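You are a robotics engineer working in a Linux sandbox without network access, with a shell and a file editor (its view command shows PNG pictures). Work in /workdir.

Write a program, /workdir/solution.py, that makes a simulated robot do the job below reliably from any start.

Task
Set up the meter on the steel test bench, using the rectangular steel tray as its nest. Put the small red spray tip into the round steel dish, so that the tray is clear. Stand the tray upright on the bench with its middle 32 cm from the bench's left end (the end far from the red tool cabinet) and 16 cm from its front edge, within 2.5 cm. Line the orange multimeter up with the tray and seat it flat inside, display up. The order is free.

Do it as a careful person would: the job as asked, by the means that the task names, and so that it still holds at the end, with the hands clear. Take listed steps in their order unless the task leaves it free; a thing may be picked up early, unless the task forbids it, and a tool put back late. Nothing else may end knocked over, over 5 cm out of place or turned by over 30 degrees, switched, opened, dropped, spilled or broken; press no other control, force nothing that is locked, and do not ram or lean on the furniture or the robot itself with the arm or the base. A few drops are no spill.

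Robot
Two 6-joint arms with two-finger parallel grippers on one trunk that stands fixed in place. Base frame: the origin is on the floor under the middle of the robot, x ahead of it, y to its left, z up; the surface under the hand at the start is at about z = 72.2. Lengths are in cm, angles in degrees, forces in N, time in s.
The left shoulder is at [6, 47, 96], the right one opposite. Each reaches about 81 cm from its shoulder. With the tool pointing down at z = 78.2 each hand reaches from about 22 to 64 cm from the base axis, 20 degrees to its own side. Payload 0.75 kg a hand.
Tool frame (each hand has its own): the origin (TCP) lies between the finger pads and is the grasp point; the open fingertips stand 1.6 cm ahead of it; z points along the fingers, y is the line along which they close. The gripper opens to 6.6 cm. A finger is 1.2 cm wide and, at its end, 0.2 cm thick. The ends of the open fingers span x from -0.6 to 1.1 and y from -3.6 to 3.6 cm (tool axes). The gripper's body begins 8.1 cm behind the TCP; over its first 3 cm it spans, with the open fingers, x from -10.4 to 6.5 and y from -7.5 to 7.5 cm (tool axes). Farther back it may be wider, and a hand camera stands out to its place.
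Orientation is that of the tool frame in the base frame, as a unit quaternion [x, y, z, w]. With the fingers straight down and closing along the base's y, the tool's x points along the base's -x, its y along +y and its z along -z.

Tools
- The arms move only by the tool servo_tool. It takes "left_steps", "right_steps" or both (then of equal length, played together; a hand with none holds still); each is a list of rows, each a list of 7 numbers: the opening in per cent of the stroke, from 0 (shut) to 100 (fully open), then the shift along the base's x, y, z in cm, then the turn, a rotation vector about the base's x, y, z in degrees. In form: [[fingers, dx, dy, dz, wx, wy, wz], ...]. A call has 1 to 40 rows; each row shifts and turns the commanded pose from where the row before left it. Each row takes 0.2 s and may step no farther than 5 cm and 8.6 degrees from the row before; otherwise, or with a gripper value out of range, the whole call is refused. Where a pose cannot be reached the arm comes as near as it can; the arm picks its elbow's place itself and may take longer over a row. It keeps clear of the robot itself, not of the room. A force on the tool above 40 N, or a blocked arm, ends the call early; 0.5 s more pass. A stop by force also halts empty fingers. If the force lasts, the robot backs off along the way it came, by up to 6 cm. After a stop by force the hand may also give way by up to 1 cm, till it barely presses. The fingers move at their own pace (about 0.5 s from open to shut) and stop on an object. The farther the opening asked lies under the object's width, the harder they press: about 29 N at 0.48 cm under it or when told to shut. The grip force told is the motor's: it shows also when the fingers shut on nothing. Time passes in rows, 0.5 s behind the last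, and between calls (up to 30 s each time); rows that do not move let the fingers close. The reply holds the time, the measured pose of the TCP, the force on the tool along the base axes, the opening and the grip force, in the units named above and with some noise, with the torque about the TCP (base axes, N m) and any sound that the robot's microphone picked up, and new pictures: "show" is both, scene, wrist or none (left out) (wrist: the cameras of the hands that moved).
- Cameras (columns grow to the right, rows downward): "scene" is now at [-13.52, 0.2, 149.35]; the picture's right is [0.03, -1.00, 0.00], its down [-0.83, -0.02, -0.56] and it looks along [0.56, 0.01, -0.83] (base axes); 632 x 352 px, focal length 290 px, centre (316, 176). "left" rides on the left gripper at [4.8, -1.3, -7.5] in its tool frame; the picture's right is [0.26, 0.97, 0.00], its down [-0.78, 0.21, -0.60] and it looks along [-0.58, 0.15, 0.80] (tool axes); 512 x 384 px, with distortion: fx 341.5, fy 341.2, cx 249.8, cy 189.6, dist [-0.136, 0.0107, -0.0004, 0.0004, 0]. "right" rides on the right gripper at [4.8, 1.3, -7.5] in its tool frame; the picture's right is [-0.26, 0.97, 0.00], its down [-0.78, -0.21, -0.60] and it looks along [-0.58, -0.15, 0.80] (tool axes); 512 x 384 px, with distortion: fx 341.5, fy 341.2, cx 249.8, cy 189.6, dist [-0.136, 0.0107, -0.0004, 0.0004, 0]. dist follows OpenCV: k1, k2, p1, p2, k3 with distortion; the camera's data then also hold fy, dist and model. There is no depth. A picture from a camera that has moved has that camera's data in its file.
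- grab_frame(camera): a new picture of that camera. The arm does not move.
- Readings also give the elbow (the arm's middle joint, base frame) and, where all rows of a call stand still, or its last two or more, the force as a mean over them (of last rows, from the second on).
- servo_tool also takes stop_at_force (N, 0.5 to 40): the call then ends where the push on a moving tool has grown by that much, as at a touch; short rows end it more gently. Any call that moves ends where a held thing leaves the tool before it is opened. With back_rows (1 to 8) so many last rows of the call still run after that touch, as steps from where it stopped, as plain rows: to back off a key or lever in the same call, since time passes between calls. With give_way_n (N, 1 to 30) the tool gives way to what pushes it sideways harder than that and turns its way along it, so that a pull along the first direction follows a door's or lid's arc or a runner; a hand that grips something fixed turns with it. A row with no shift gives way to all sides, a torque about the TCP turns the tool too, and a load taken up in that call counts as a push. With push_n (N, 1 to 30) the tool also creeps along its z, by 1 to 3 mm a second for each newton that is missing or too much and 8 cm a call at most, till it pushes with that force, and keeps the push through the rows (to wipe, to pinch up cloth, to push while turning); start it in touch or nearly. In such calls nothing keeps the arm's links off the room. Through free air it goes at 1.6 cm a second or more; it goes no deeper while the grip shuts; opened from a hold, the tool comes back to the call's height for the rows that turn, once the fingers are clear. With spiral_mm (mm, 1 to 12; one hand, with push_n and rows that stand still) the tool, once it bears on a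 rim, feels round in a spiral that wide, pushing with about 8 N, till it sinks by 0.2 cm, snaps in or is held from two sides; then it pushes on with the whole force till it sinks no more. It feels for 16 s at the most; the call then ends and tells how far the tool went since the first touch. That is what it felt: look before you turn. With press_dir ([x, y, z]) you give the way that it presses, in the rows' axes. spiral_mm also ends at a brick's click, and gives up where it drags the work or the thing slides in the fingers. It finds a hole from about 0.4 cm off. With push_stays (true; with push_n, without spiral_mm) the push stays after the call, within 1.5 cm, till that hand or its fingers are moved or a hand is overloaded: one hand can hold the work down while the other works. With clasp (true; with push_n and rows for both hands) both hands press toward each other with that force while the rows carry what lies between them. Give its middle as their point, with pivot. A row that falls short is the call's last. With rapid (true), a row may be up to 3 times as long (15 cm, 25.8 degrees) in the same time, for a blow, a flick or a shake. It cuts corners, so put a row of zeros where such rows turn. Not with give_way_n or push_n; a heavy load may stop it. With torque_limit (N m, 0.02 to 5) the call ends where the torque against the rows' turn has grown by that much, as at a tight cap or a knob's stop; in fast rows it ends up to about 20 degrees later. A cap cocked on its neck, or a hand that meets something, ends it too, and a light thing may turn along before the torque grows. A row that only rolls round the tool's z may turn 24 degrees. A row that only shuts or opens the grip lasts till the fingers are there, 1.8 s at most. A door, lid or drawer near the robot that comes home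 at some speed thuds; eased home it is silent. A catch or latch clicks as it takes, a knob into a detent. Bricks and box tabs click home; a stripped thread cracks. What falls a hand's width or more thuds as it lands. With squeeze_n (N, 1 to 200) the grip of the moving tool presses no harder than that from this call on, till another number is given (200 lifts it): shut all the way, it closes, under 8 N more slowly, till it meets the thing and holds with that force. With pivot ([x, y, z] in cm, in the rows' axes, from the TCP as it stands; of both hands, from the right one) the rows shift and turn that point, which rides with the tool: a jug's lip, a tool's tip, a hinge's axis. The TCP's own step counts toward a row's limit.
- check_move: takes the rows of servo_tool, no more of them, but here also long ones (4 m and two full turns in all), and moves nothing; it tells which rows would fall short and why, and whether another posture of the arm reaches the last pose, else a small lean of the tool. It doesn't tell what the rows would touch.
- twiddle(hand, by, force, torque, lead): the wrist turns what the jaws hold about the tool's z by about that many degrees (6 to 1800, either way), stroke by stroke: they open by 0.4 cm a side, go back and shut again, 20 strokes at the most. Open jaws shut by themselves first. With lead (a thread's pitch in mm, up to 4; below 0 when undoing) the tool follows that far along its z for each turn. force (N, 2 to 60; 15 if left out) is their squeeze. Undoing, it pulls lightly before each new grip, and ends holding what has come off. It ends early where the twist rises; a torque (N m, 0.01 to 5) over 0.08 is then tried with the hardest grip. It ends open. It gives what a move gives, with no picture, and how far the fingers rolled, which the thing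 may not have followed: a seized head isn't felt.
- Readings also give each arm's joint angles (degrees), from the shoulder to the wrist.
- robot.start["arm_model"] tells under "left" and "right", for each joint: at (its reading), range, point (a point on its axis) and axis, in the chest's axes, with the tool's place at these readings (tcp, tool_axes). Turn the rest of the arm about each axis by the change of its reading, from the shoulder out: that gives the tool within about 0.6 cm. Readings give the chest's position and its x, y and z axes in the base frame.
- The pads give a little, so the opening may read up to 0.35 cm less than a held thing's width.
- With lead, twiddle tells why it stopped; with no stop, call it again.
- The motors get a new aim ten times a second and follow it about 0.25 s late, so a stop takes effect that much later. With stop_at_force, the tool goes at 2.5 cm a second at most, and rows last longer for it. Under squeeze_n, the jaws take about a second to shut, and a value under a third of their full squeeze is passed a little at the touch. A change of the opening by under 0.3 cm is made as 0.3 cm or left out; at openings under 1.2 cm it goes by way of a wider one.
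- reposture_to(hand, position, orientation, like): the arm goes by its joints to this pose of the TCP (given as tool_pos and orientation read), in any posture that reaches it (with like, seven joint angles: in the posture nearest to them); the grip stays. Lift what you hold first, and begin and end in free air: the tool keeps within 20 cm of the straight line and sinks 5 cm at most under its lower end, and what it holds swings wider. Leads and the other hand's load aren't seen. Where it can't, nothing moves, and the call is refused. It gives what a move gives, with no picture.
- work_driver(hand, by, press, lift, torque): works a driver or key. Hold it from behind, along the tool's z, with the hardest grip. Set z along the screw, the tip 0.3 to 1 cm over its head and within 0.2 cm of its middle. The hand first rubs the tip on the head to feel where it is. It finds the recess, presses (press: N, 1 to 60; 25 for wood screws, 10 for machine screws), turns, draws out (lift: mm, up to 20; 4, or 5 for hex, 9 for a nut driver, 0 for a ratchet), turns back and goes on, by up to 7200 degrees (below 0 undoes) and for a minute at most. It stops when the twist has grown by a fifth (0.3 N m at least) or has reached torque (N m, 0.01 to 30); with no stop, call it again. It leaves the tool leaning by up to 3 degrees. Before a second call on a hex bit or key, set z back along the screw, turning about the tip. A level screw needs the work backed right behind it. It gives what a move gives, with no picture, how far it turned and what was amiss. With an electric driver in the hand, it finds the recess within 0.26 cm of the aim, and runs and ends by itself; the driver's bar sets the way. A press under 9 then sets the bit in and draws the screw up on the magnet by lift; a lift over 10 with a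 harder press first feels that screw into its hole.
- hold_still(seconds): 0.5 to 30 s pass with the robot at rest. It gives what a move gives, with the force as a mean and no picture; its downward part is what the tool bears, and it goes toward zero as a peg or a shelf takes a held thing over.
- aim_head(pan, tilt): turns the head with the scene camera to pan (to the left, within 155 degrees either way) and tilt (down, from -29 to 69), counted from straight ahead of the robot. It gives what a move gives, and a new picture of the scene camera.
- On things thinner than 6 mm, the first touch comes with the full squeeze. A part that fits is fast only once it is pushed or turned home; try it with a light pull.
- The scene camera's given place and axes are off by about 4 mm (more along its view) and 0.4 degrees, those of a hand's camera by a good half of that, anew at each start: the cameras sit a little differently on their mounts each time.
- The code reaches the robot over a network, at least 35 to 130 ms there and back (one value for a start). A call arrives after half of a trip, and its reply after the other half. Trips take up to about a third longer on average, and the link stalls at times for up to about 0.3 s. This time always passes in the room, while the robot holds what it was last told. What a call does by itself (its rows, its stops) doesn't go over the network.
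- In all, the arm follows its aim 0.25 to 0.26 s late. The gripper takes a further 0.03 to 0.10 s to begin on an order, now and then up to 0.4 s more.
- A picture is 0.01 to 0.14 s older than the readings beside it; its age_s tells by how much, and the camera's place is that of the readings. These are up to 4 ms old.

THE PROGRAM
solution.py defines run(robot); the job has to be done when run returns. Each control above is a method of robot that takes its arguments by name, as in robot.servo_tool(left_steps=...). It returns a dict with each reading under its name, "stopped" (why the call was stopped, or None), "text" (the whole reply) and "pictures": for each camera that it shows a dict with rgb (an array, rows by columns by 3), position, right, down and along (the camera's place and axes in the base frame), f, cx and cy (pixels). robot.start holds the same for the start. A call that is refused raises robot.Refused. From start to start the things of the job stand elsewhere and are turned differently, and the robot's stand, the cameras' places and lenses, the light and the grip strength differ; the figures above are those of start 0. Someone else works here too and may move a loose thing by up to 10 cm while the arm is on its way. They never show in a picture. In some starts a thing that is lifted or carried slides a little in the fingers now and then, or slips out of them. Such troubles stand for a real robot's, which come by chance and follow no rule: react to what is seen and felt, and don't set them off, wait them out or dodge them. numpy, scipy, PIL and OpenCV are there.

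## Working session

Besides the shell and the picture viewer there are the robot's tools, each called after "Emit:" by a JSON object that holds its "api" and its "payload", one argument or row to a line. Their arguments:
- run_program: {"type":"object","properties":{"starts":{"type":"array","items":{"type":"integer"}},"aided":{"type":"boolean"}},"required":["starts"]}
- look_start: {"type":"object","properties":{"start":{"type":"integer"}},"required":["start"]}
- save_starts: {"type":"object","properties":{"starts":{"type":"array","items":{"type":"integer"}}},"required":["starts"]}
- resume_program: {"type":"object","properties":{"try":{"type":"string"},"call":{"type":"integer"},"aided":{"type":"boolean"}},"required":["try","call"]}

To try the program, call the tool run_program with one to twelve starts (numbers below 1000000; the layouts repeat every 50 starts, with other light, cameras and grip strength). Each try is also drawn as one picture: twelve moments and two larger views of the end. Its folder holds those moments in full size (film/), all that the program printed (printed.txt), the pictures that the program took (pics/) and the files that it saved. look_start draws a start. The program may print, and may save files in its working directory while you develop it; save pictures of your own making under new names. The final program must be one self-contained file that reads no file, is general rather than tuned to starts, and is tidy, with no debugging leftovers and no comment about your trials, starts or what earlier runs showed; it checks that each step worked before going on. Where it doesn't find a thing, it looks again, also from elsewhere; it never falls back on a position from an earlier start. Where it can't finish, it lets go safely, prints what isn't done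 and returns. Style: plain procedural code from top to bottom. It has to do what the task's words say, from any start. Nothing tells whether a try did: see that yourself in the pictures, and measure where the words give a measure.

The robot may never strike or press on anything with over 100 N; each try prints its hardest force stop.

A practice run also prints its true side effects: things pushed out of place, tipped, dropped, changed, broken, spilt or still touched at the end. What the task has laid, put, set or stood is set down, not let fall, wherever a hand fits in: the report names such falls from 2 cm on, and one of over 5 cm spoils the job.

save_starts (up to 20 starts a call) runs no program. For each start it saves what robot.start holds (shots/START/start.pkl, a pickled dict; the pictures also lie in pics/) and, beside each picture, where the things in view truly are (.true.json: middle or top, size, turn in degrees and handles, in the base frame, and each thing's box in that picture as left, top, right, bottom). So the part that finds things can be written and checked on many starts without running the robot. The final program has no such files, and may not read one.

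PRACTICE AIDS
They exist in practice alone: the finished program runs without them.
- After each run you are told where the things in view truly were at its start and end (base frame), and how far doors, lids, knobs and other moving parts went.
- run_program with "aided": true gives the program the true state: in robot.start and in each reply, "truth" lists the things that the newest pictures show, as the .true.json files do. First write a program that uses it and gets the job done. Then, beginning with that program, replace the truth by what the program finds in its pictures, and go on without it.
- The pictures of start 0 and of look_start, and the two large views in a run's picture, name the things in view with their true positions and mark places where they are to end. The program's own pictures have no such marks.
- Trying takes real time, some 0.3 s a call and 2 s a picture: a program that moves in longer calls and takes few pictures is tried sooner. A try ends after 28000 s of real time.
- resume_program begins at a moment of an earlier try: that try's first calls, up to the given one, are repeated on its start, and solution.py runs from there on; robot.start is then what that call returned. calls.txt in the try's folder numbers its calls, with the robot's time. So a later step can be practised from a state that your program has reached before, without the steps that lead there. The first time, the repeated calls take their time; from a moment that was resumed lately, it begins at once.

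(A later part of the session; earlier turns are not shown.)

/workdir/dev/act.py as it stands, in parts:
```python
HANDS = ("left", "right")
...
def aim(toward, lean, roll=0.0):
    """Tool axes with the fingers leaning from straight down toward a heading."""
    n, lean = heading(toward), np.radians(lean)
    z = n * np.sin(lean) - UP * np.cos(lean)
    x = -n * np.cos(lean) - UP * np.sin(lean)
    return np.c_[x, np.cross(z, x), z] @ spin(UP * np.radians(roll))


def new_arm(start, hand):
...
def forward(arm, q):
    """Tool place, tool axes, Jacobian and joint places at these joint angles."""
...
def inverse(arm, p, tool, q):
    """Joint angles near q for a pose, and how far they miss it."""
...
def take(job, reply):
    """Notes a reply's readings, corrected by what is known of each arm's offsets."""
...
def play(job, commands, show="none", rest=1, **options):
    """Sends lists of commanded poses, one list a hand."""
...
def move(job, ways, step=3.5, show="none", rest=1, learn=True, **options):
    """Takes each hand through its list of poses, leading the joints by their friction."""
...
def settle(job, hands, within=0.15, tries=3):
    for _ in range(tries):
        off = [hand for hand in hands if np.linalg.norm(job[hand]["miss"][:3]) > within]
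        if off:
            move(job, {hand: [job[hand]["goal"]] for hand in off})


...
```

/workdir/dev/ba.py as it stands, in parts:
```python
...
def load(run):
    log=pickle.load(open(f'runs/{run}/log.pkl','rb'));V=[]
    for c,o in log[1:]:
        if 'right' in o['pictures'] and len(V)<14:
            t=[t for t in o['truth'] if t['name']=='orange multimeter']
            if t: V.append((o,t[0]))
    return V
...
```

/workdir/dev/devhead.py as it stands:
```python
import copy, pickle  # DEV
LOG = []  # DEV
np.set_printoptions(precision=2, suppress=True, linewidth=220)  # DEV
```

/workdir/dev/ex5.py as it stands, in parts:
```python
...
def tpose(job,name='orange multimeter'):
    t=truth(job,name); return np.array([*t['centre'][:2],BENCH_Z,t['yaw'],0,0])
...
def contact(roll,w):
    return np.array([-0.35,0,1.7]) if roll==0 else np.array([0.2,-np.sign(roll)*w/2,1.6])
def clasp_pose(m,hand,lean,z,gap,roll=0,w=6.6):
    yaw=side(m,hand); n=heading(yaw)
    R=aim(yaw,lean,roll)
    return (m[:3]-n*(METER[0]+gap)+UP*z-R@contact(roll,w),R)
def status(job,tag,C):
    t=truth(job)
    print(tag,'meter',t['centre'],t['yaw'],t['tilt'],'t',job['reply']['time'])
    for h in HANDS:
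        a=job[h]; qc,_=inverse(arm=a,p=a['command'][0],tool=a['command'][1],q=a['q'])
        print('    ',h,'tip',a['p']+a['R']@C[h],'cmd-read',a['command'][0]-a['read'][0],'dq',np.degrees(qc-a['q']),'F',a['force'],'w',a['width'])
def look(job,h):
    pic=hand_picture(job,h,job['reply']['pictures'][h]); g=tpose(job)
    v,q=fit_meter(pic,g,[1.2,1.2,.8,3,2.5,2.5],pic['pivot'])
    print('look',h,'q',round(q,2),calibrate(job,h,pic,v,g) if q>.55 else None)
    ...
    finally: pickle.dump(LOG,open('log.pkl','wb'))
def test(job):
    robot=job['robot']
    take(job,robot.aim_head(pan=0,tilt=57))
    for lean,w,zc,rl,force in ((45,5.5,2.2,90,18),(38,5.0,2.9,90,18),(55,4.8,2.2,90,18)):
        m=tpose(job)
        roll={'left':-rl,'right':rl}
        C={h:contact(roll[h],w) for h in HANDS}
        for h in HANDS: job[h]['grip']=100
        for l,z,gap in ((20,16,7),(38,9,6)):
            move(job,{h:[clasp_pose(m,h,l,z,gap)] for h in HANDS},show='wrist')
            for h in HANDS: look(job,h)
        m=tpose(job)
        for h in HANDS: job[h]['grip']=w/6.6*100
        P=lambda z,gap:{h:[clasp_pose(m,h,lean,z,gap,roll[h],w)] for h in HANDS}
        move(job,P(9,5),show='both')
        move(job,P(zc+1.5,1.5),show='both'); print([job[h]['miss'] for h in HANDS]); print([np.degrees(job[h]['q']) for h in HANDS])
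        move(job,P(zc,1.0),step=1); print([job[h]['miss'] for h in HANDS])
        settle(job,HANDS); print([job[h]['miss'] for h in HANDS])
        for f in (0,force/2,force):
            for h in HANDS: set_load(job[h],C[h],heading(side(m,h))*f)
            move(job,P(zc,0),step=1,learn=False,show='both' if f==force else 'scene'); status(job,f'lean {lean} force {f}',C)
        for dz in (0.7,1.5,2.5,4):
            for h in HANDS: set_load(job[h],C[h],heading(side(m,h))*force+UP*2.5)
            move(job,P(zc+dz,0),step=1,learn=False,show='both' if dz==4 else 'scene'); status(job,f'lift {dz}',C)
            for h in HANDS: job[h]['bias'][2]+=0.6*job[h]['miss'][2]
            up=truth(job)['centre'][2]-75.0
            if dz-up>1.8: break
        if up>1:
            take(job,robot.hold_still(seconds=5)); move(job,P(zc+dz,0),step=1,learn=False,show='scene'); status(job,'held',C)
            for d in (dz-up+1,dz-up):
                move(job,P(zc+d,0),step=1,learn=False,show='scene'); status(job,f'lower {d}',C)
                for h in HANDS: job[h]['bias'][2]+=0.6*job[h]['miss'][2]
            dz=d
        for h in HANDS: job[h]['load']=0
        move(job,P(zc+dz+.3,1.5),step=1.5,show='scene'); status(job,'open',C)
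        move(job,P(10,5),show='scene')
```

```bash
cd /workdir; cat > dev/k6.py <<'E'
import sys,pickle; sys.path.insert(0,'dev')
exec(open('dev/see.py').read()); exec(open('dev/devhead.py').read()); exec(open('dev/act.py').read())
log=pickle.load(open(sys.argv[1]+'/log.pkl','rb'))
start=log[0]['reply']
def rd(r,h): return np.array(r[h+'_tool_pos']),Rot.from_quat(r[h+'_orientation']).as_matrix()
for h in HANDS:
  arm=new_arm(start,h)
  d=np.radians(log[-1]['arms'][h]['error'][:6]); print(h,log[-1]['arms'][h]['error'])
  for sg in (1,):
    qp=None; tp=None; ref=log[0]
    for i,e in enumerate(log[:int(sys.argv[2])]):
        r=e['reply'];a=e['arms'][h]
        if r['time']==tp: continue
        tp=r['time']
        q=a['q']; qr,_=inverse(arm,*rd(r,h),q)
        q0,_=inverse(arm,*rd(ref['reply'],h),ref['arms'][h]['q'])
        p0,R0=rd(ref['reply'],h); pt,Rt,_,_=forward(arm,q0+sg*d)
        qc,_=inverse(arm,a['command'][0]+pt-p0,a['command'][1]@R0.T@Rt,q)
        mv=np.zeros(6) if qp is None else np.degrees(q-qp); qp=q
        print(h[0],i,'q',np.degrees(q).round(0),'mv',mv.round(1),'dq',np.degrees(qc-qr-sg*d),'F',r[h+'_force'],'S' if r.get('stopped') else '')
        if r.get('stopped'): ref=e
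E
python3 dev/k6.py runs/008_start25 32
```

```text
left [ 1.17 -0.04 -0.34 -3.88 -0.73 -3.08  0.2  -0.03 -0.03 -0.1   0.33  0.06 -0.34 -0.28 -0.04]
l 0 q [26.  2. 86. -0. 93. 26.] mv [0. 0. 0. 0. 0. 0.] dq [ 0.  0. -0. -0.  0.  0.] F [-0.4, 0.3, -0.3] 
l 1 q [26.  2. 86. -0. 93. 26.] mv [0. 0. 0. 0. 0. 0.] dq [ 0.    0.   -0.02 -0.    0.02  0.  ] F [1.0, -0.6, 1.8] 
l 2 q [ 51.  20.  99.  19.  50. -56.] mv [ 24.3  17.9  13.   19.5 -42.7 -82.7] dq [-1.37 -1.32  2.71  4.56 -5.32 -2.23] F [-8.8, 11.5, -0.1] 
l 5 q [  44.   27.  111.   68.   33. -101.] mv [ -6.3   7.2  12.4  48.4 -16.9 -44.6] dq [-1.55 -0.37  2.9  12.71 -2.9  -9.58] F [2.4, -2.7, 5.9] 
l 8 q [ 46.  28. 109.  78.  33. -17.] mv [ 1.8  0.8 -2.4 10.3  0.  83.7] dq [-0.48 -1.08 -1.4  -3.43 -2.15  6.54] F [-3.9, 6.3, -0.2] 
l 9 q [ 49.  37. 103.  86.  31. -24.] mv [ 3.3  9.9 -5.9  7.8 -2.2 -6.3] dq [-0.68 -0.22 -1.76 -3.31 -2.24  6.42] F [-7.5, 10.5, 6.8] 
l 10 q [ 50.  40. 101.  88.  31. -25.] mv [ 0.3  3.1 -2.1  1.9  0.1 -1.5] dq [-0.63 -0.35 -1.37 -2.14 -2.03  4.95] F [-9.1, 10.1, 6.6] 
l 11 q [ 50.  41.  99.  87.  31. -24.] mv [ 0.7  0.8 -1.6 -0.9  0.   1.3] dq [-0.39 -0.17 -1.75 -2.48 -2.37  5.46] F [-8.8, 17.3, 11.6] 
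l 12 q [ 50.  41.  99.  87.  31. -23.] mv [ 0.   0.  -0.2 -0.2 -0.2  0.6] dq [ 0.57 -0.8  -2.12 -1.47 -1.96  4.91] F [-6.7, 28.3, 10.6] 
l 13 q [ 50.  41.  99.  87.  31. -24.] mv [-0.2  0.1 -0.1  0.1 -0.1 -0.7] dq [ 1.75 -1.44 -2.65 -0.87 -1.64  5.81] F [3.8, -1.6, -0.9] S
l 14 q [ 50.  41.  98.  85.  32. -22.] mv [-0.4 -0.1 -1.1 -2.   0.8  2. ] dq [ 2.77 -2.94 -2.03  1.57  1.05  0.47] F [-2.2, 33.4, -7.4] 
l 15 q [ 50.  40.  98.  83.  32. -20.] mv [-0.1 -1.3 -0.3 -1.8  0.5  2.4] dq [ 2.9  -2.91 -1.04  1.63  0.58  0.22] F [9.4, 21.2, -10.5] 
l 16 q [ 50.  39.  97.  81.  33. -17.] mv [ 0.1 -0.6 -0.5 -2.2  0.6  2.4] dq [ 2.86 -3.44 -0.4   2.11  0.28 -0.19] F [12.7, 13.8, -13.4] 
l 17 q [ 50.  39.  97.  79.  33. -15.] mv [ 0.1 -0.7 -0.4 -2.2  0.4  2.2] dq [ 2.77 -4.77  0.09  1.36  0.4   1.21] F [0.9, -0.5, 0.5] S
l 18 q [ 49.  34. 101.  78.  34. -15.] mv [-0.8 -4.2  3.8 -0.4  0.7  0.1] dq [-0.12 -1.71  0.75 -0.34 -0.08  0.15] F [9.4, -12.8, -8.0] 
l 19 q [ 46.  26. 108.  75.  36. -13.] mv [-3.4 -8.4  7.1 -3.5  2.2  1.4] dq [-0.15 -1.55  1.02  0.2   0.05 -0.6 ] F [9.8, -11.1, -8.4] 
l 20 q [ 48.  24.  91.  24.  57. -57.] mv [  2.1  -2.4 -16.4 -51.   20.8 -44. ] dq [ 1.14 -3.88  5.04  1.   -5.84 -1.3 ] F [-1.4, 1.2, -9.4] 
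l 23 q [  43.   29.  106.   63.   38. -100.] mv [ -5.    4.8  15.3  39.3 -19.2 -42.3] dq [ 1.09 -0.67  4.79  9.57 -6.29 -8.4 ] F [2.6, -2.4, 4.8] 
l 26 q [ 47.  29. 103.  61.  34.  -3.] mv [ 4.   0.4 -3.8 -2.1 -3.3 97.1] dq [ 0.39  0.74 -0.29 -0.93  0.21  1.37] F [-4.5, 6.0, 2.7] 
l 27 q [50. 38. 96. 62. 33. -2.] mv [ 3.1  9.5 -7.   1.4 -1.7  0.9] dq [ 0.29  0.94 -0.76 -1.13  0.35  1.49] F [-7.6, 10.5, 6.2] 
l 28 q [50. 41. 94. 63. 32. -2.] mv [ 0.6  2.5 -1.8  0.4 -0.4  0.1] dq [ 0.09  1.01 -0.71 -0.38  0.48  0.25] F [-8.4, 10.6, 6.6] 
l 29 q [51. 42. 92. 63. 32. -1.] mv [ 0.7  1.1 -2.   0.1  0.1  0.5] dq [ 0.15  0.97 -0.74 -1.01  0.81  0.78] F [-10.4, 12.0, 5.5] 
l 30 q [51. 42. 92. 63. 33. -1.] mv [ 0.   0.   0.   0.1  0.1 -0.1] dq [ 1.29  0.39 -1.29 -0.3   0.97  1.09] F [-6.9, 19.7, 3.3] 
l 31 q [51. 42. 92. 63. 33. -1.] mv [ 0.   0.  -0.2  0.   0.1  0.1] dq [ 2.37 -0.09 -1.85  0.58  0.96  1.28] F [-3.4, 27.7, 4.3] 
right [ 0.19 -0.22 -0.2  -0.35 -0.82  2.63  0.22  0.09  0.03 -0.15 -0.    0.05 -0.37 -0.29  0.13]
r 0 q [ 57.  41.  40.   0. 100.  56.] mv [0. 0. 0. 0. 0. 0.] dq [-0. -0.  0.  0. -0. -0.] F [-1.3, 1.0, -0.5] 
r 1 q [ 57.  41.  40.   0. 100.  56.] mv [0. 0. 0. 0. 0. 0.] dq [-0.02  0.09 -0.17  0.1   0.14 -0.  ] F [-3.1, -4.1, -2.1] 
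r 2 q [ 44.   2. 123.  21.  44. -54.] mv [ -13.   -39.1   82.4   20.9  -56.4 -110.4] dq [ 0.31 -0.    0.61  0.68 -1.57 -0.34] F [8.8, 9.1, -1.7] 
r 5 q [  39.   14.  136.   84.   27. -124.] mv [ -4.9  12.1  13.   62.9 -16.6 -70. ] dq [ 0.12  2.36 -0.06  5.73  0.35 -5.5 ] F [1.0, 1.5, 5.0] 
r 8 q [ 41.  15. 134. 102.  29. -49.] mv [ 2.1  1.1 -1.6 18.7  1.8 74.9] dq [ 0.25  1.64 -0.86  2.93  0.71 -2.49] F [-4.0, -4.1, 0.5] 
r 9 q [ 44.  27. 128. 115.  30. -59.] mv [  3.5  12.6  -6.3  12.1   1.3 -10.3] dq [ 0.3   1.93 -1.42  1.7   0.86 -1.47] F [-5.7, -6.9, 7.4] 
r 10 q [ 45.  30. 126. 117.  30. -62.] mv [ 0.6  3.1 -1.6  2.3  0.2 -2.4] dq [ 0.15  2.04 -1.51  1.61  1.13 -1.55] F [-5.7, -6.4, 8.0] 
r 11 q [ 46.  31. 124. 115.  30. -60.] mv [ 0.6  0.7 -1.7 -1.4 -0.6  1.9] dq [ 0.47  2.06 -1.81  1.99  0.85 -1.46] F [-10.1, -16.9, 11.6] 
r 12 q [ 46.  31. 124. 115.  30. -59.] mv [ 0.   0.1 -0.2 -0.3 -0.2  0.5] dq [ 1.17  1.31 -2.25  2.65  1.48 -1.91] F [-9.5, -25.9, 9.7] 
r 13 q [ 45.  31. 124. 115.  30. -60.] mv [-0.2  0.  -0.1  0.3 -0.1 -0.2] dq [ 2.05  0.67 -2.87  3.24  2.16 -2.1 ] F [0.1, -1.4, 0.3] S
r 14 q [ 45.  31. 123. 113.  29. -58.] mv [ 0.  -0.1 -0.8 -2.3 -0.8  1.8] dq [ 1.83 -2.58 -2.03  0.31  1.69  0.74] F [-3.3, -33.5, -5.8] 
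r 15 q [ 45.  30. 123. 110.  28. -54.] mv [-0.1 -0.7 -0.1 -3.1 -0.7  3.8] dq [ 2.01 -4.12 -1.34  0.21  1.63  0.71] F [4.9, -21.2, -22.4] 
r 16 q [ 45.  29. 123. 105.  28. -48.] mv [-0.1 -1.4  0.  -5.  -0.5  5.5] dq [ 2.07 -5.61 -1.15  0.22  1.56  0.89] F [12.1, -13.2, -32.3] 
r 17 q [ 45.  27. 123.  97.  27. -39.] mv [-0.2 -2.  -0.3 -8.5 -0.3  9.7] dq [ 2.32 -7.63 -0.98  0.32  1.05  0.66] F [-4.3, -4.3, 2.7] S
r 18 q [ 44.  18. 126.  92.  28. -35.] mv [-0.5 -8.7  2.9 -4.8  0.4  4.1] dq [-0.4  -1.39  0.43  0.01  0.47 -0.5 ] F [9.2, 9.4, -7.9] 
r 19 q [ 40.  12. 132.  90.  30. -36.] mv [-4.5 -6.4  6.5 -2.1  2.9 -1.2] dq [-0.42 -1.31  0.6   0.    0.27 -0.57] F [7.1, 8.7, -7.0] 
r 20 q [ 44.   3. 122.  19.  42. -52.] mv [  4.1  -9.3  -9.9 -70.6  11.9 -16.3] dq [-0.13 -1.81  1.29  0.3  -1.59 -0.69] F [0.8, 1.6, -9.7] 
r 23 q [  38.   13.  137.   89.   26. -127.] mv [ -5.6  10.5  14.5  69.8 -16.7 -75.2] dq [-0.47  0.69  1.47  6.67  0.18 -6.75] F [1.7, 1.2, 5.1] 
r 26 q [ 43.  13. 132.  83.  23. -27.] mv [  4.1   0.1  -5.   -5.5  -3.1 100.7] dq [-0.06  0.41 -0.42 -0.76 -0.04  0.7 ] F [-5.4, -7.6, 2.5] 
r 27 q [ 46.  24. 125.  97.  21. -39.] mv [  3.5  11.1  -6.4  14.   -1.3 -12.1] dq [-0.1   0.6  -0.38 -0.59 -0.09  0.47] F [-6.8, -8.9, 4.9] 
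r 28 q [ 46.  28. 124. 101.  21. -43.] mv [ 0.4  3.4 -1.4  3.8  0.  -3.8] dq [-0.07  0.5  -0.25 -0.16  0.23 -0.04] F [-6.4, -6.9, 5.9] 
r 29 q [ 47.  29. 122.  99.  21. -40.] mv [ 0.8  0.9 -2.  -2.3 -0.3  2.9] dq [ 0.04  0.4  -0.15  0.38 -0.03 -0.18] F [-6.1, -9.4, 5.9] 
r 30 q [ 47.  29. 122. 100.  21. -40.] mv [ 0.1  0.   0.   0.6 -0.1 -0.5] dq [ 0.62 -1.07 -0.64  0.28  0.37  0.31] F [0.0, -9.8, -0.5] 
r 31 q [ 48.  29. 122. 100.  21. -40.] mv [ 0.1  0.  -0.1  0.  -0.1  0.3] dq [ 1.19 -2.37 -1.21  0.91  0.78  0.05] F [-2.8, -17.5, -6.1] 
```

```bash
cd /workdir; python3 - <<'E'
s=open('dev/ex5.py').read()
s=s[:s.index('def test(job):')]
s+='''def test(job):
    robot=job['robot']
    take(job,robot.aim_head(pan=0,tilt=57))
    lean,w,zc=50,5.0,2.0
    m=tpose(job)
    roll={'left':-90,'right':90}
    C={h:contact(roll[h],w) for h in HANDS}
    for l,z,gap in ((20,16,7),(38,9,6)):
        move(job,{h:[clasp_pose(m,h,l,z,gap)] for h in HANDS},show='wrist')
        for h in HANDS: look(job,h)
    m=tpose(job)
    for h in HANDS: job[h]['grip']=w/6.6*100
    P=lambda z,gap:{h:[clasp_pose(m,h,lean,z,gap,roll[h],w)] for h in HANDS}
    move(job,P(9,5),show='both')
    for h in HANDS: look(job,h)
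    move(job,P(zc+1.5,1.5),show='both')
    move(job,P(zc,0.7),step=1)
    settle(job,HANDS); print([job[h]['miss'] for h in HANDS])
    def go(tag,l,r,n,force=10):
        g=w/6.6*100
        mid=(job['left']['read'][0]+job['right']['read'][0])/2
        rep=robot.servo_tool(left_steps=[[g,*(np.array(l)/n).tolist(),0,0,0]]*n,right_steps=[[g,*(np.array(r)/n).tolist(),0,0,0]]*n,clasp=True,push_n=force,pivot=(mid-job['right']['read'][0]).tolist(),show='scene')
        take(job,rep); status(job,tag,C); print('      stopped',rep['stopped'],[x for x in rep['text'].split('\\n') if not x.startswith(('left_','right_','time','chest','head','left j','right j'))])
    go('press',[0,0,0],[0,0,0],10)
    go('press',[0,0,0],[0,0,0],10)
    go('up',[0,0,3],[0,0,2],8)
    go('up',[0,0,2],[0,0,2],6)
    go('up',[0,0,2],[0,0,2],6)
    go('up',[0,0,2],[0,0,2],6)
    go('side',[3,5,0],[3,5,0],10)
    go('side',[3,5,0],[3,5,0],10)
    go('side',[-3,-5,0],[-3,-5,0],10)
    go('side',[-3,-5,0],[-3,-5,0],10)
    go('down',[0,0,-3],[0,0,-2],8)
    go('down',[0,0,-2],[0,0,-2],6)
    go('down',[0,0,-2],[0,0,-2],6)
    go('down',[0,0,-1.5],[0,0,-1.5],6)
'''
open('dev/ex6.py','w').write(s)
E
cat dev/see.py dev/devhead.py dev/act.py dev/ex6.py > solution.py
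```

```text
(no output)
```

Emit:
{"api": "run_program", "payload": {
  "starts": [25],
  "aided": true
}}

```text
start 25: the program ran to its end; ended at 48 s after 23 calls; force stops 1, the hardest at 40 N; side effects: multimeter is still touched; picture: runs/009_start25/film.png
truly, at the start (base frame, cm): red spray tip middle [37.0, 26.1, 74.0], turned -90.0 degrees; parts dish top [58.3, 9.9, 73.6], turned 7.0 degrees; steel drip tray middle [37.0, 26.1, 73.9], turned -90.0 degrees; the steel test bench top [42.0, 15.0, 72.2], turned -90.0 degrees; orange multimeter middle [30.4, -5.3, 75.0], turned 84.0 degrees; drip tray top [37.0, 26.1, 72.6], turned -90.0 degrees; steel parts dish middle [58.3, 9.9, 74.3], turned 7.0 degrees; black spray gun middle [50.3, -19.5, 73.8], turned -80.0 degrees; black filter housing middle [67.0, -14.2, 76.6], turned -90.0 degrees; brass hose union middle [41.0, -35.2, 73.7], turned -110.0 degrees; brass hose nipple middle [27.0, -36.2, 73.9], turned -50.0 degrees
truly, at the end (base frame, cm): red spray tip middle [37.0, 26.1, 74.0], turned -90.0 degrees; parts dish top [58.3, 9.9, 73.6], turned 7.0 degrees; steel drip tray middle [37.0, 26.1, 73.9], turned -90.0 degrees; the steel test bench top [42.0, 15.0, 72.2], turned -90.0 degrees; orange multimeter middle [39.3, -10.9, 75.0], turned 31.0 degrees; drip tray top [37.0, 26.1, 72.6], turned -90.0 degrees; black spray gun middle [50.3, -19.5, 73.8], turned -80.0 degrees; steel parts dish middle [58.3, 9.9, 74.3], turned 7.0 degrees; brass hose union middle [41.0, -35.2, 73.7], turned -110.0 degrees; brass hose nipple middle [27.0, -36.2, 73.9], turned -50.0 degrees; black filter housing middle [67.0, -14.2, 76.6], turned -90.0 degrees
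truly, parts that move: motor shaft turns from 0 (shut) to 360 (open) degrees: 0 at the start, 0 to 0 on the way, 0 at the end
-5.8] w 4.84
     right tip [39.46  0.61 83.17] cmd-read [ -8.97 -11.36  -8.97] dq [ -4.42  -1.45  36.59  64.31  10.02 -78.76] F [-13.4 -26.7   2.2] w 4.84
      stopped None ['stops so far: 1, the hardest at 40 N']
side meter [39.2, -11.2, 75.0] 31.0 0 t 38.0
     left tip [36.45  3.8  82.13] cmd-read [-4.8  -3.74 -7.89] dq [  5.92  11.8    1.8   29.06  -0.57 -31.16] F [-10.2  31.1   1.4] w 4.71
     right tip [36.56 -3.56 83.  ] cmd-read [-6.11 -7.24 -8.85] dq [ -3.42   5.65  22.89  51.91  11.92 -64.36] F [ 9.3 -5.1 -0.1] w 4.86
      stopped None ['stops so far: 1, the hardest at 40 N']
side meter [39.2, -11.2, 75.0] 31.0 0 t 40.6
     left tip [33.48 -1.43 82.27] cmd-read [-1.75  1.42 -7.97] dq [ -1.38   9.5    6.3   29.56   3.63 -37.66] F [-10.8  30.8   0. ] w 4.73
     right tip [33.46 -8.74 83.17] cmd-read [-3.06 -2.11 -9.07] dq [ -1.42  13.85   8.39  39.71  12.22 -49.56] F [ 8.1 -5.1 -2. ] w 4.86
      stopped None ['stops so far: 1, the hardest at 40 N']
down meter [39.2, -11.2, 75.0] 31.0 0 t 42.9
     left tip [33.76 -2.03 80.57] cmd-read [-2.07  1.95 -6.3 ] dq [ -1.48   6.7    6.7   23.66   4.73 -30.76] F [-2.1 24.1 10.1] w 4.8
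     right tip [33.69 -9.22 81.63] cmd-read [-3.28 -1.66 -7.55] dq [ -0.92  11.95   7.5   33.53  12.72 -42.08] F [  3.6 -17.3   3. ] w 4.73
      stopped None ['stops so far: 1, the hardest at 40 N']
down meter [39.2, -11.2, 75.0] 31.0 0 t 44.7
     left tip [33.71 -1.98 78.47] cmd-read [-2.11  1.92 -4.2 ] dq [ -1.48   4.1    6.71  19.77   5.63 -26.77] F [-4.4 23.9  8.7] w 4.8
     right tip [33.71 -9.26 79.54] cmd-read [-3.33 -1.65 -5.48] dq [ -1.02   8.75   7.39  26.61  12.72 -34.66] F [ -0.1 -17.4   4.6] w 4.77
      stopped None ['stops so far: 1, the hardest at 40 N']
down meter [39.2, -11.2, 75.0] 31.0 0 t 46.5
     left tip [33.49 -2.   76.38] cmd-read [-1.97  1.95 -2.1 ] dq [ -1.58   1.5    6.81  15.66   6.13 -22.16] F [-5.4 26.3 10.3] w 4.82
     right tip [33.51 -9.26 77.49] cmd-read [-3.17 -1.67 -3.44] dq [ -1.22   5.55   7.39  20.11  12.42 -27.56] F [ -1.8 -17.1   4.4] w 4.77
      stopped None ['stops so far: 1, the hardest at 40 N']
down meter [39.3, -10.9, 75.0] 31.0 0 t 48.4
     left tip [33.46 -2.12 75.26] cmd-read [-1.98  2.05 -0.99] dq [ -1.68  -0.2    6.9   12.06   6.23 -18.06] F [-4.8 20.1 12.3] w 4.88
     right tip [33.65 -8.92 77.21] cmd-read [-3.3  -1.95 -3.19] dq [ -1.12   4.55   7.29  15.32  11.22 -22.37] F [ -1.6 -14.6  12.1] w 4.64
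      stopped None ['stops so far: 1, the hardest at 40 N']
```

```bash
cd /workdir; cat runs/009_start25/printed.txt | sed 's/cmd-read.*F /F /'
```

```text
look left q 0.84 [-0.29 -0.11 -0.07  1.64 -4.56 -5.45]
look right q 0.9 [-0.09 -0.32  0.36  0.58  0.01 -1.96]
look left q 0.76 [ 0.21  0.15  0.01  0.39 -0.25 -0.09]
look right q 0.81 [-0.18  0.06 -0.16 -0.4   0.3   0.11]
look left q 0.83 [-0.15 -0.01 -0.01  0.1  -0.65  0.42]
look right q 0.92 [-0.29  0.26  0.1  -0.15 -0.16 -0.28]
[array([ 0.06,  0.12, -0.05,  0.01, -0.  ,  0.  ]), array([-0.13, -0.02,  0.02, -0.  ,  0.  ,  0.  ])]
press meter [39.0, -11.3, 75.0] 32.0 0 t 19.4
     left tip [30.87 -1.96 73.38] F [-8.8 25.8  8.7] w 4.86
     right tip [30.88 -8.73 74.11] F [ -8.9 -21.2   6.7] w 4.84
      stopped None []
press meter [39.0, -11.3, 75.0] 32.0 0 t 22.0
     left tip [30.95 -1.99 73.3 ] F [-7.6 21.3  6.8] w 4.86
     right tip [30.97 -8.77 74.03] F [ -6.3 -18.6   6.1] w 4.84
      stopped None []
up meter [39.0, -11.3, 75.0] 32.0 0 t 24.3
     left tip [30.89 -1.84 73.28] F [-1.4 21.6 -7. ] w 4.82
     right tip [30.86 -8.91 74.01] F [ -2.2 -21.7 -12.4] w 4.77
      stopped None []
up meter [39.0, -11.3, 75.0] 32.0 0 t 26.1
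     left tip [31.2  -1.92 74.7 ] F [ 2.5 24.5 -9.1] w 4.71
     right tip [31.16 -9.03 75.47] F [ -1.5 -26.6 -16.1] w 4.66
      stopped None []
up meter [39.2, -11.2, 75.0] 31.0 0 t 28.0
     left tip [31.97 -1.99 78.89] F [-0.8 30.2 -6.2] w 4.66
     right tip [31.86 -9.06 79.65] F [ -0.5 -31.1 -14.3] w 4.6
      stopped None []
up meter [39.2, -11.2, 75.0] 31.0 0 t 30.1
     left tip [32.89 -1.87 83.41] F [ 5.3 -0.5  2.3] w 4.97
     right tip [32.76 -9.19 84.18] F [ 0.1 -2.4  3.5] w 4.93
      stopped stopped in row 6 (left hand): the force on the tool passed its limit at 40 N (the readings are from after the stop) (hand on the other arm); the commanded pose is now the measured one ['stops so far: 1, the hardest at 40 N', 'stopped in row 6 (left hand): the force on the tool passed its limit at 40 N (the readings are from after the stop) (hand on the other arm); the commanded pose is now the measured one']
side meter [39.2, -11.2, 75.0] 31.0 0 t 32.7
     left tip [36.11  2.88 82.3 ] F [11.8 -2.2 -2.7] w 4.88
     right tip [36.2  -4.44 83.34] F [-10.5 -22.2   1.3] w 4.84
      stopped None ['stops so far: 1, the hardest at 40 N']
side meter [39.2, -11.2, 75.0] 31.0 0 t 35.4
     left tip [39.23  7.94 82.15] F [12.9  2.6 -5.8] w 4.84
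     right tip [39.46  0.61 83.17] F [-13.4 -26.7   2.2] w 4.84
      stopped None ['stops so far: 1, the hardest at 40 N']
side meter [39.2, -11.2, 75.0] 31.0 0 t 38.0
     left tip [36.45  3.8  82.13] F [-10.2  31.1   1.4] w 4.71
     right tip [36.56 -3.56 83.  ] F [ 9.3 -5.1 -0.1] w 4.86
      stopped None ['stops so far: 1, the hardest at 40 N']
side meter [39.2, -11.2, 75.0] 31.0 0 t 40.6
     left tip [33.48 -1.43 82.27] F [-10.8  30.8   0. ] w 4.73
     right tip [33.46 -8.74 83.17] F [ 8.1 -5.1 -2. ] w 4.86
      stopped None ['stops so far: 1, the hardest at 40 N']
down meter [39.2, -11.2, 75.0] 31.0 0 t 42.9
     left tip [33.76 -2.03 80.57] F [-2.1 24.1 10.1] w 4.8
     right tip [33.69 -9.22 81.63] F [  3.6 -17.3   3. ] w 4.73
      stopped None ['stops so far: 1, the hardest at 40 N']
down meter [39.2, -11.2, 75.0] 31.0 0 t 44.7
     left tip [33.71 -1.98 78.47] F [-4.4 23.9  8.7] w 4.8
     right tip [33.71 -9.26 79.54] F [ -0.1 -17.4   4.6] w 4.77
      stopped None ['stops so far: 1, the hardest at 40 N']
down meter [39.2, -11.2, 75.0] 31.0 0 t 46.5
     left tip [33.49 -2.   76.38] F [-5.4 26.3 10.3] w 4.82
     right tip [33.51 -9.26 77.49] F [ -1.8 -17.1   4.4] w 4.77
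      stopped None ['stops so far: 1, the hardest at 40 N']
down meter [39.3, -10.9, 75.0] 31.0 0 t 48.4
     left tip [33.46 -2.12 75.26] F [-4.8 20.1 12.3] w 4.88
     right tip [33.65 -8.92 77.21] F [ -1.6 -14.6  12.1] w 4.64
      stopped None ['stops so far: 1, the hardest at 40 N']
```

```bash
cd /workdir; ls runs/009_start25/pics/*.png | head -20; python3 - <<'E'
import pickle
log=pickle.load(open('runs/009_start25/log.pkl','rb'))
for i,e in enumerate(log[:18]):
    r=e['reply']; t=[t for t in r.get('truth',[]) if t['name']=='orange multimeter']
    print(i,r['time'],list(r['pictures']),t and (t[0]['centre'],t[0]['yaw']),r['left_tool_pos'],r['right_tool_pos'],r['left_force'],r['right_force'])
E
```

```text
runs/009_start25/pics/000_left.png
runs/009_start25/pics/000_right.png
runs/009_start25/pics/000_scene.png
runs/009_start25/pics/001_scene.png
runs/009_start25/pics/002_left.png
runs/009_start25/pics/002_right.png
runs/009_start25/pics/003_left.png
runs/009_start25/pics/003_right.png
runs/009_start25/pics/005_left.png
runs/009_start25/pics/005_right.png
runs/009_start25/pics/005_scene.png
runs/009_start25/pics/006_left.png
runs/009_start25/pics/006_right.png
runs/009_start25/pics/006_scene.png
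runs/009_start25/pics/011_scene.png
runs/009_start25/pics/012_scene.png
runs/009_start25/pics/013_scene.png
runs/009_start25/pics/014_scene.png
runs/009_start25/pics/015_scene.png
runs/009_start25/pics/016_scene.png
0 0.0 ['scene', 'right', 'left'] ([30.4, -5.3, 75.0], 84.0) [38.82, 30.83, 107.18] [35.33, -2.4, 99.74] [-0.4, 0.3, -0.3] [-1.3, 1.0, -0.5]
1 1.2 ['scene'] ([30.4, -5.3, 75.0], 84.0) [38.82, 30.83, 107.17] [35.34, -2.41, 99.74] [1.0, -0.6, 1.8] [-3.1, -4.1, -2.1]
2 5.2 ['right', 'left'] ([30.4, -5.3, 75.0], 84.0) [31.46, 7.92, 89.2] [28.87, -18.3, 90.16] [-8.8, 11.6, -0.1] [8.3, 9.5, -1.7]
3 5.2 ['right', 'left'] ([30.4, -5.3, 75.0], 84.0) [31.46, 7.92, 89.2] [28.87, -18.3, 90.16] [-8.8, 11.6, -0.1] [8.3, 9.5, -1.7]
4 5.2 ['right', 'left'] ([30.4, -5.3, 75.0], 84.0) [31.46, 7.92, 89.2] [28.87, -18.3, 90.16] [-8.8, 11.6, -0.1] [8.3, 9.5, -1.7]
5 7.0 ['right', 'left'] ([30.4, -5.3, 75.0], 84.0) [32.5, 6.95, 82.62] [28.83, -17.15, 82.28] [2.4, -2.7, 5.9] [1.0, 1.3, 4.9]
6 7.0 ['right', 'left'] ([30.4, -5.3, 75.0], 84.0) [32.5, 6.95, 82.62] [28.83, -17.15, 82.28] [2.4, -2.7, 5.9] [1.0, 1.3, 4.9]
7 7.0 ['right', 'left'] ([30.4, -5.3, 75.0], 84.0) [32.5, 6.95, 82.62] [28.83, -17.15, 82.28] [2.4, -2.7, 5.9] [1.0, 1.3, 4.9]
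8 11.1 ['scene', 'right', 'left'] ([30.4, -5.3, 75.0], 84.0) [32.9, 4.2, 84.41] [29.87, -14.22, 83.97] [6.9, -4.4, -1.5] [2.9, 0.3, 3.4]
9 11.1 ['scene', 'right', 'left'] ([30.4, -5.3, 75.0], 84.0) [32.9, 4.2, 84.41] [29.87, -14.22, 83.97] [6.9, -4.4, -1.5] [2.9, 0.3, 3.4]
10 11.1 ['scene', 'right', 'left'] ([30.4, -5.3, 75.0], 84.0) [32.9, 4.2, 84.41] [29.87, -14.22, 83.97] [6.9, -4.4, -1.5] [2.9, 0.3, 3.4]
11 12.4 ['scene', 'right', 'left'] ([34.0, -8.0, 75.0], 61.0) [32.64, 0.88, 79.23] [30.58, -11.24, 78.42] [-7.6, 10.2, 7.1] [-5.7, -7.9, 7.6]
12 13.7 [] ([37.9, -12.3, 75.0], 40.0) [32.8, 0.05, 77.55] [30.17, -10.24, 76.82] [-8.1, 9.4, 7.8] [-5.1, -6.3, 8.8]
13 14.7 [] ([37.9, -12.2, 75.0], 40.0) [32.65, -0.25, 77.71] [30.21, -10.1, 76.86] [-3.6, 5.1, 6.4] [-5.5, -5.1, 6.4]
14 15.8 [] ([38.0, -12.1, 75.0], 39.0) [32.59, -0.2, 77.68] [30.54, -10.12, 77.0] [-5.5, 4.8, 5.2] [-0.2, 0.4, 0.9]
15 16.8 [] ([38.0, -12.1, 75.0], 39.0) [32.6, -0.21, 77.68] [30.5, -10.22, 76.9] [-5.7, 4.3, 5.6] [5.1, 4.9, -6.4]
16 19.4 ['scene'] ([39.0, -11.3, 75.0], 32.0) [32.47, -2.35, 76.78] [31.4, -8.05, 76.81] [-8.8, 25.8, 8.7] [-8.9, -21.2, 6.7]
17 22.0 ['scene'] ([39.0, -11.3, 75.0], 32.0) [32.54, -2.38, 76.7] [31.49, -8.08, 76.73] [-7.6, 21.3, 6.8] [-6.3, -18.6, 6.1]
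```

View /workdir/runs/009_start25/film.png

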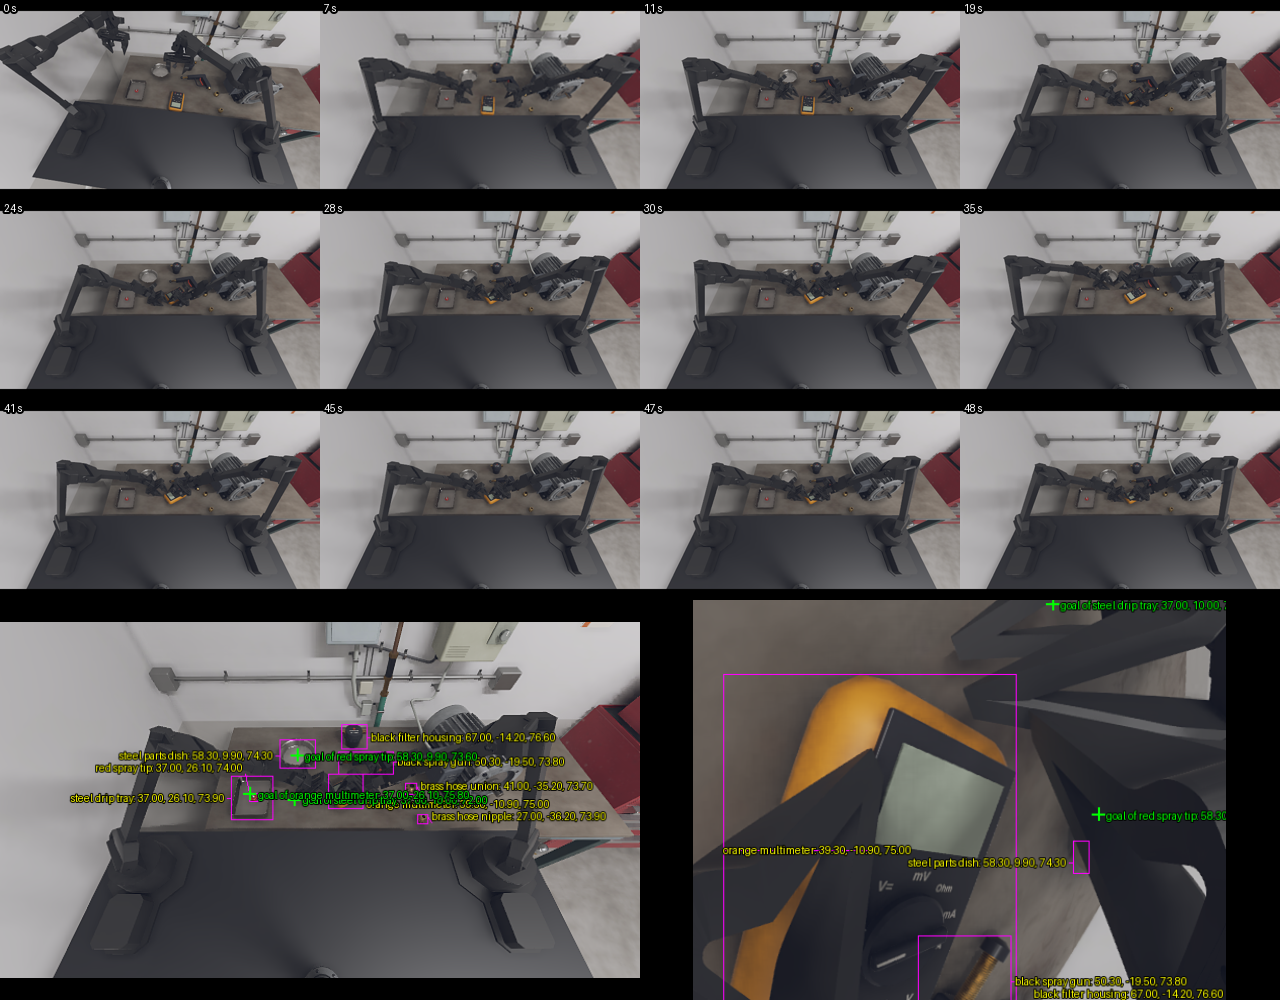

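```bash
cd /workdir; python3 - <<'E'
s=open('dev/ex6.py').read()
s=s.replace("    def go(tag","    if np.linalg.norm(tpose(job)[:2]-m[:2])>0.5: print('moved'); return\n    def go(tag")
open('dev/ex6.py','w').write(s)
E
cat dev/see.py dev/devhead.py dev/act.py dev/ex6.py > solution.py
```

```text
(no output)
```

Emit:
{"api": "run_program", "payload": {
  "starts": [25],
  "aided": true
}}

```text
start 25: the program ran to its end; ended at 42 s after 20 calls; force stops 5, the hardest at 40 N; side effects: multimeter is still touched; picture: runs/010_start25/film.png
truly, at the start (base frame, cm): red spray tip middle [37.0, 26.1, 74.0], turned -90.0 degrees; parts dish top [58.3, 9.9, 73.6], turned 7.0 degrees; steel drip tray middle [37.0, 26.1, 73.9], turned -90.0 degrees; the steel test bench top [42.0, 15.0, 72.2], turned -90.0 degrees; orange multimeter middle [30.4, -5.3, 75.0], turned 84.0 degrees; drip tray top [37.0, 26.1, 72.6], turned -90.0 degrees; steel parts dish middle [58.3, 9.9, 74.3], turned 7.0 degrees; black spray gun middle [50.3, -19.5, 73.8], turned -80.0 degrees; black filter housing middle [67.0, -14.2, 76.6], turned -90.0 degrees; brass hose union middle [41.0, -35.2, 73.7], turned -110.0 degrees; brass hose nipple middle [27.0, -36.2, 73.9], turned -50.0 degrees
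truly, at the end (base frame, cm): red spray tip middle [37.0, 26.1, 74.0], turned -90.0 degrees; parts dish top [58.3, 9.9, 73.6], turned 7.0 degrees; steel drip tray middle [37.0, 26.1, 73.9], turned -90.0 degrees; the steel test bench top [42.0, 15.0, 72.2], turned -90.0 degrees; orange multimeter middle [32.3, -9.2, 75.0], turned 81.0 degrees; drip tray top [37.0, 26.1, 72.6], turned -90.0 degrees; brass hose nipple middle [27.0, -36.2, 73.9], turned -50.0 degrees; brass hose union middle [41.0, -35.2, 73.7], turned -110.0 degrees; black spray gun middle [50.3, -19.5, 73.8], turned -80.0 degrees; steel parts dish middle [58.3, 9.9, 74.3], turned 7.0 degrees; black filter housing middle [67.0, -14.2, 76.6], turned -90.0 degrees
truly, parts that move: motor shaft turns from 0 (shut) to 360 (open) degrees: 0 at the start, 0 to 0 on the way, 0 at the end
1.57 -19.43] F [-1.5 -0.6  0.1] w 5.04
      stopped stopped in row 3 (left hand): the force on the tool passed its limit at 40 N (the readings are from after the stop); the commanded pose is now the measured one ['stops so far: 2, the hardest at 40 N', 'stopped in row 3 (left hand): the force on the tool passed its limit at 40 N (the readings are from after the stop); the commanded pose is now the measured one']
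down meter [31.4, -9.2, 75.0] 82.0 0 t 39.3
     left tip [31.8  -4.19 74.33] cmd-read [0.02 4.23 0.1 ] dq [ -5.96  -2.02  11.2   24.06   9.94 -31.22] F [ 2.6 -1.6  0.9] w 5.17
     right tip [ 30.08 -14.2   74.55] cmd-read [-0.16  3.26 -1.05] dq [  1.02   7.43  -2.53  15.18  11.47 -18.93] F [ 2.2 -0.6  0.1] w 5.15
      stopped stopped in row 4 (left hand): the force on the tool passed its limit at 40 N (the readings are from after the stop); the commanded pose is now the measured one ['stops so far: 3, the hardest at 40 N', 'stopped in row 4 (left hand): the force on the tool passed its limit at 40 N (the readings are from after the stop); the commanded pose is now the measured one']
down meter [31.9, -9.2, 75.0] 81.0 0 t 40.7
     left tip [32.37 -4.18 74.38] cmd-read [-0.5   4.22  0.06] dq [ -5.66  -2.22  11.8   25.36  10.04 -32.02] F [-0.1  2.3  1.6] w 5.15
     right tip [ 30.61 -14.2   74.57] cmd-read [-0.67  3.26 -1.07] dq [  1.22   7.33  -2.03  14.98  11.97 -18.63] F [3.9 1.6 1.9] w 5.13
      stopped stopped in row 4 (left hand): the force on the tool passed its limit at 40 N (the readings are from after the stop); the commanded pose is now the measured one ['stops so far: 4, the hardest at 40 N', 'stopped in row 4 (left hand): the force on the tool passed its limit at 40 N (the readings are from after the stop); the commanded pose is now the measured one']
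down meter [32.3, -9.2, 75.0] 81.0 0 t 42.1
     left tip [32.88 -4.16 74.38] cmd-read [-0.97  4.2   0.07] dq [ -5.36  -2.42  12.4   26.36  10.14 -32.32] F [0.3 0.9 1.2] w 5.1
     right tip [ 31.06 -14.2   74.59] cmd-read [-1.11  3.24 -1.08] dq [  1.32   7.23  -1.53  15.48  12.57 -19.03] F [ 0.1 -0.2  1.9] w 5.1
      stopped stopped in row 4 (left hand): the force on the tool passed its limit at 40 N (the readings are from after the stop); the commanded pose is now the measured one ['stops so far: 5, the hardest at 40 N', 'stopped in row 4 (left hand): the force on the tool passed its limit at 40 N (the readings are from after the stop); the commanded pose is now the measured one']
```

```bash
cd /workdir; cat runs/010_start25/printed.txt | sed 's/cmd-read.*F /F /' | grep -v 'stopped None'
```

```text
look left q 0.83 [-0.26 -0.12 -0.05  1.67 -4.53 -5.51]
look right q 0.91 [-0.11 -0.31  0.36  0.61 -0.05 -2.  ]
look left q 0.76 [ 0.17  0.17  0.    0.39 -0.26  0.08]
look right q 0.81 [-0.16  0.06 -0.12 -0.42  0.33  0.12]
look left q 0.83 [-0.13 -0.    0.03  0.2  -0.46  0.26]
look right q 0.95 [-0.3   0.29  0.09 -0.09 -0.26 -0.25]
[array([-0.06, -0.08,  0.05, -0.  ,  0.  , -0.  ]), array([ 0.  , -0.03,  0.01, -0.  , -0.  ,  0.  ])]
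press meter [30.8, -5.2, 75.0] 82.0 0 t 16.1
     left tip [31.41 -0.16 74.13] F [-11.4  30.   15.5] w 4.93
     right tip [ 30.28 -10.34  74.22] F [-12.9 -27.3  18.5] w 5.06
press meter [30.9, -5.2, 75.0] 82.0 0 t 18.8
     left tip [31.51 -0.17 74.13] F [-2.  15.   9.7] w 4.95
     right tip [ 30.33 -10.34  74.22] F [ -1.7 -11.5  12.8] w 5.04
up meter [30.9, -5.4, 75.1] 82.0 2 t 21.5
     left tip [31.28 -0.23 74.48] F [-0.2 18.5 -3.3] w 4.93
     right tip [ 30.26 -10.38  74.13] F [ -1.3 -16.7  -3.8] w 5.17
up meter [31.2, -5.3, 75.2] 84.0 1 t 23.1
     left tip [31.36 -0.19 74.63] F [ 3.4 -2.  -0.9] w 5.06
     right tip [ 30.4  -10.4   74.77] F [2.1 2.5 4.5] w 4.93
      stopped stopped in row 6 (right hand): the held thing left the tool; the commanded pose is now the measured one ['stopped in row 6 (right hand): the held thing left the tool; the commanded pose is now the measured one']
up meter [31.1, -5.4, 75.0] 83.0 0 t 25.1
     left tip [31.44 -0.35 74.75] F [-3.2 17.1 -3. ] w 5.15
     right tip [ 30.14 -10.43  74.56] F [ -2.5 -13.1 -12.2] w 5.02
up meter [31.5, -5.1, 75.5] 84.0 6 t 26.9
     left tip [31.74 -0.2  74.75] F [  1.2  20.5 -10.7] w 5.24
     right tip [ 30.6  -10.12  76.17] F [ -3.6 -22.8  -9.2] w 5.1
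side meter [33.1, -3.9, 75.7] 84.0 9 t 28.4
     left tip [33.27  1.12 75.15] F [-5.1  9.5  3.1] w 5.06
     right tip [32.26 -8.92 76.99] F [ 3.5  3.  -1.7] w 5.04
      stopped stopped in row 5 (right hand): the force on the tool passed its limit at 40 N (the readings are from after the stop); the commanded pose is now the measured one ['stops so far: 1, the hardest at 40 N', 'stopped in row 5 (right hand): the force on the tool passed its limit at 40 N (the readings are from after the stop); the commanded pose is now the measured one']
side meter [36.3, 0.9, 75.2] 86.0 2 t 31.6
     left tip [36.29  5.95 74.48] F [ 8.6  1.1 -3.9] w 5.06
     right tip [35.69 -4.16 76.9 ] F [ -8.2 -16.3   6.2] w 5.1
side meter [33.8, -4.0, 75.0] 84.0 1 t 34.2
     left tip [33.95  1.08 74.6 ] F [-8.9 29.   6.9] w 5.17
     right tip [32.69 -8.98 74.79] F [  9.3  -4.2 -10.3] w 5.17
side meter [30.8, -9.1, 75.1] 82.0 0 t 36.9
     left tip [31.19 -4.15 74.61] F [-8.  32.7  7.8] w 5.19
     right tip [ 29.49 -14.05  74.9 ] F [  9.5  -6.5 -14.4] w 5.21
down meter [30.9, -9.2, 75.0] 82.0 0 t 38.0
     left tip [31.29 -4.11 74.43] F [ 3.4 -2.  -0.6] w 5.02
     right tip [ 29.63 -14.24  74.9 ] F [-1.5 -0.6  0.1] w 5.04
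      stopped stopped in row 3 (left hand): the force on the tool passed its limit at 40 N (the readings are from after the stop); the commanded pose is now the measured one ['stops so far: 2, the hardest at 40 N', 'stopped in row 3 (left hand): the force on the tool passed its limit at 40 N (the readings are from after the stop); the commanded pose is now the measured one']
down meter [31.4, -9.2, 75.0] 82.0 0 t 39.3
     left tip [31.8  -4.19 74.33] F [ 2.6 -1.6  0.9] w 5.17
     right tip [ 30.08 -14.2   74.55] F [ 2.2 -0.6  0.1] w 5.15
      stopped stopped in row 4 (left hand): the force on the tool passed its limit at 40 N (the readings are from after the stop); the commanded pose is now the measured one ['stops so far: 3, the hardest at 40 N', 'stopped in row 4 (left hand): the force on the tool passed its limit at 40 N (the readings are from after the stop); the commanded pose is now the measured one']
down meter [31.9, -9.2, 75.0] 81.0 0 t 40.7
     left tip [32.37 -4.18 74.38] F [-0.1  2.3  1.6] w 5.15
     right tip [ 30.61 -14.2   74.57] F [3.9 1.6 1.9] w 5.13
      stopped stopped in row 4 (left hand): the force on the tool passed its limit at 40 N (the readings are from after the stop); the commanded pose is now the measured one ['stops so far: 4, the hardest at 40 N', 'stopped in row 4 (left hand): the force on the tool passed its limit at 40 N (the readings are from after the stop); the commanded pose is now the measured one']
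down meter [32.3, -9.2, 75.0] 81.0 0 t 42.1
     left tip [32.88 -4.16 74.38] F [0.3 0.9 1.2] w 5.1
     right tip [ 31.06 -14.2   74.59] F [ 0.1 -0.2  1.9] w 5.1
      stopped stopped in row 4 (left hand): the force on the tool passed its limit at 40 N (the readings are from after the stop); the commanded pose is now the measured one ['stops so far: 5, the hardest at 40 N', 'stopped in row 4 (left hand): the force on the tool passed its limit at 40 N (the readings are from after the stop); the commanded pose is now the measured one']
```

```bash
cd /workdir; cat > dev/ex7.py <<'E'

def run(robot):
    job={'robot':robot}
    for h in HANDS: job[h]=new_arm(robot.start,h)
    take(job,robot.start)
    try: test(job)
    finally: pickle.dump(LOG,open('log.pkl','wb'))
def test(job):
    rng=np.random.default_rng(1)
    for x,yl,yr,lean,roll,turn in ((30,25,-25,10,0,0),(30,10,-20,38,0,0),(32,0,-30,38,0,-15),(45,22,-5,38,0,10),(38,30,3,38,0,0),(47,10,-15,45,0,0),(35,15,-12,48,90,0),(45,25,0,48,90,0),(40,25,-25,0,0,0)):
        goal={'left':(np.array([x,yl,92.]),aim(-90+turn,lean,-roll)),'right':(np.array([x,yr,92.]),aim(90+turn,lean,roll))}
        move(job,{h:[goal[h]] for h in HANDS},learn=False)
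        base={h:inverse(job[h],*job[h]['command'],job[h]['q'])[0] for h in HANDS}
        cur={h:np.zeros(6) for h in HANDS}
        for k in range(8):
            cmd={}
            for h in HANDS:
                amp=np.radians([1.5,3.5,3,3,3,3])
                s=np.where(rng.random(6)<0.5-0.6*cur[h]/amp/2,1,-1)
                if k==0: s=np.array([1,-1,-1,1,1,1])
                new=cur[h]+s*amp
                cmd[h]=[forward(job[h],base[h]+cur[h]+(new-cur[h])*t)[:2] for t in (.25,.5,.75,1)]
                cur[h]=new
            play(job,cmd,rest=3)
            LOG[-1]['id']=True
E
cat dev/see.py dev/devhead.py dev/act.py dev/ex7.py > solution.py
```

```text
(no output)
```

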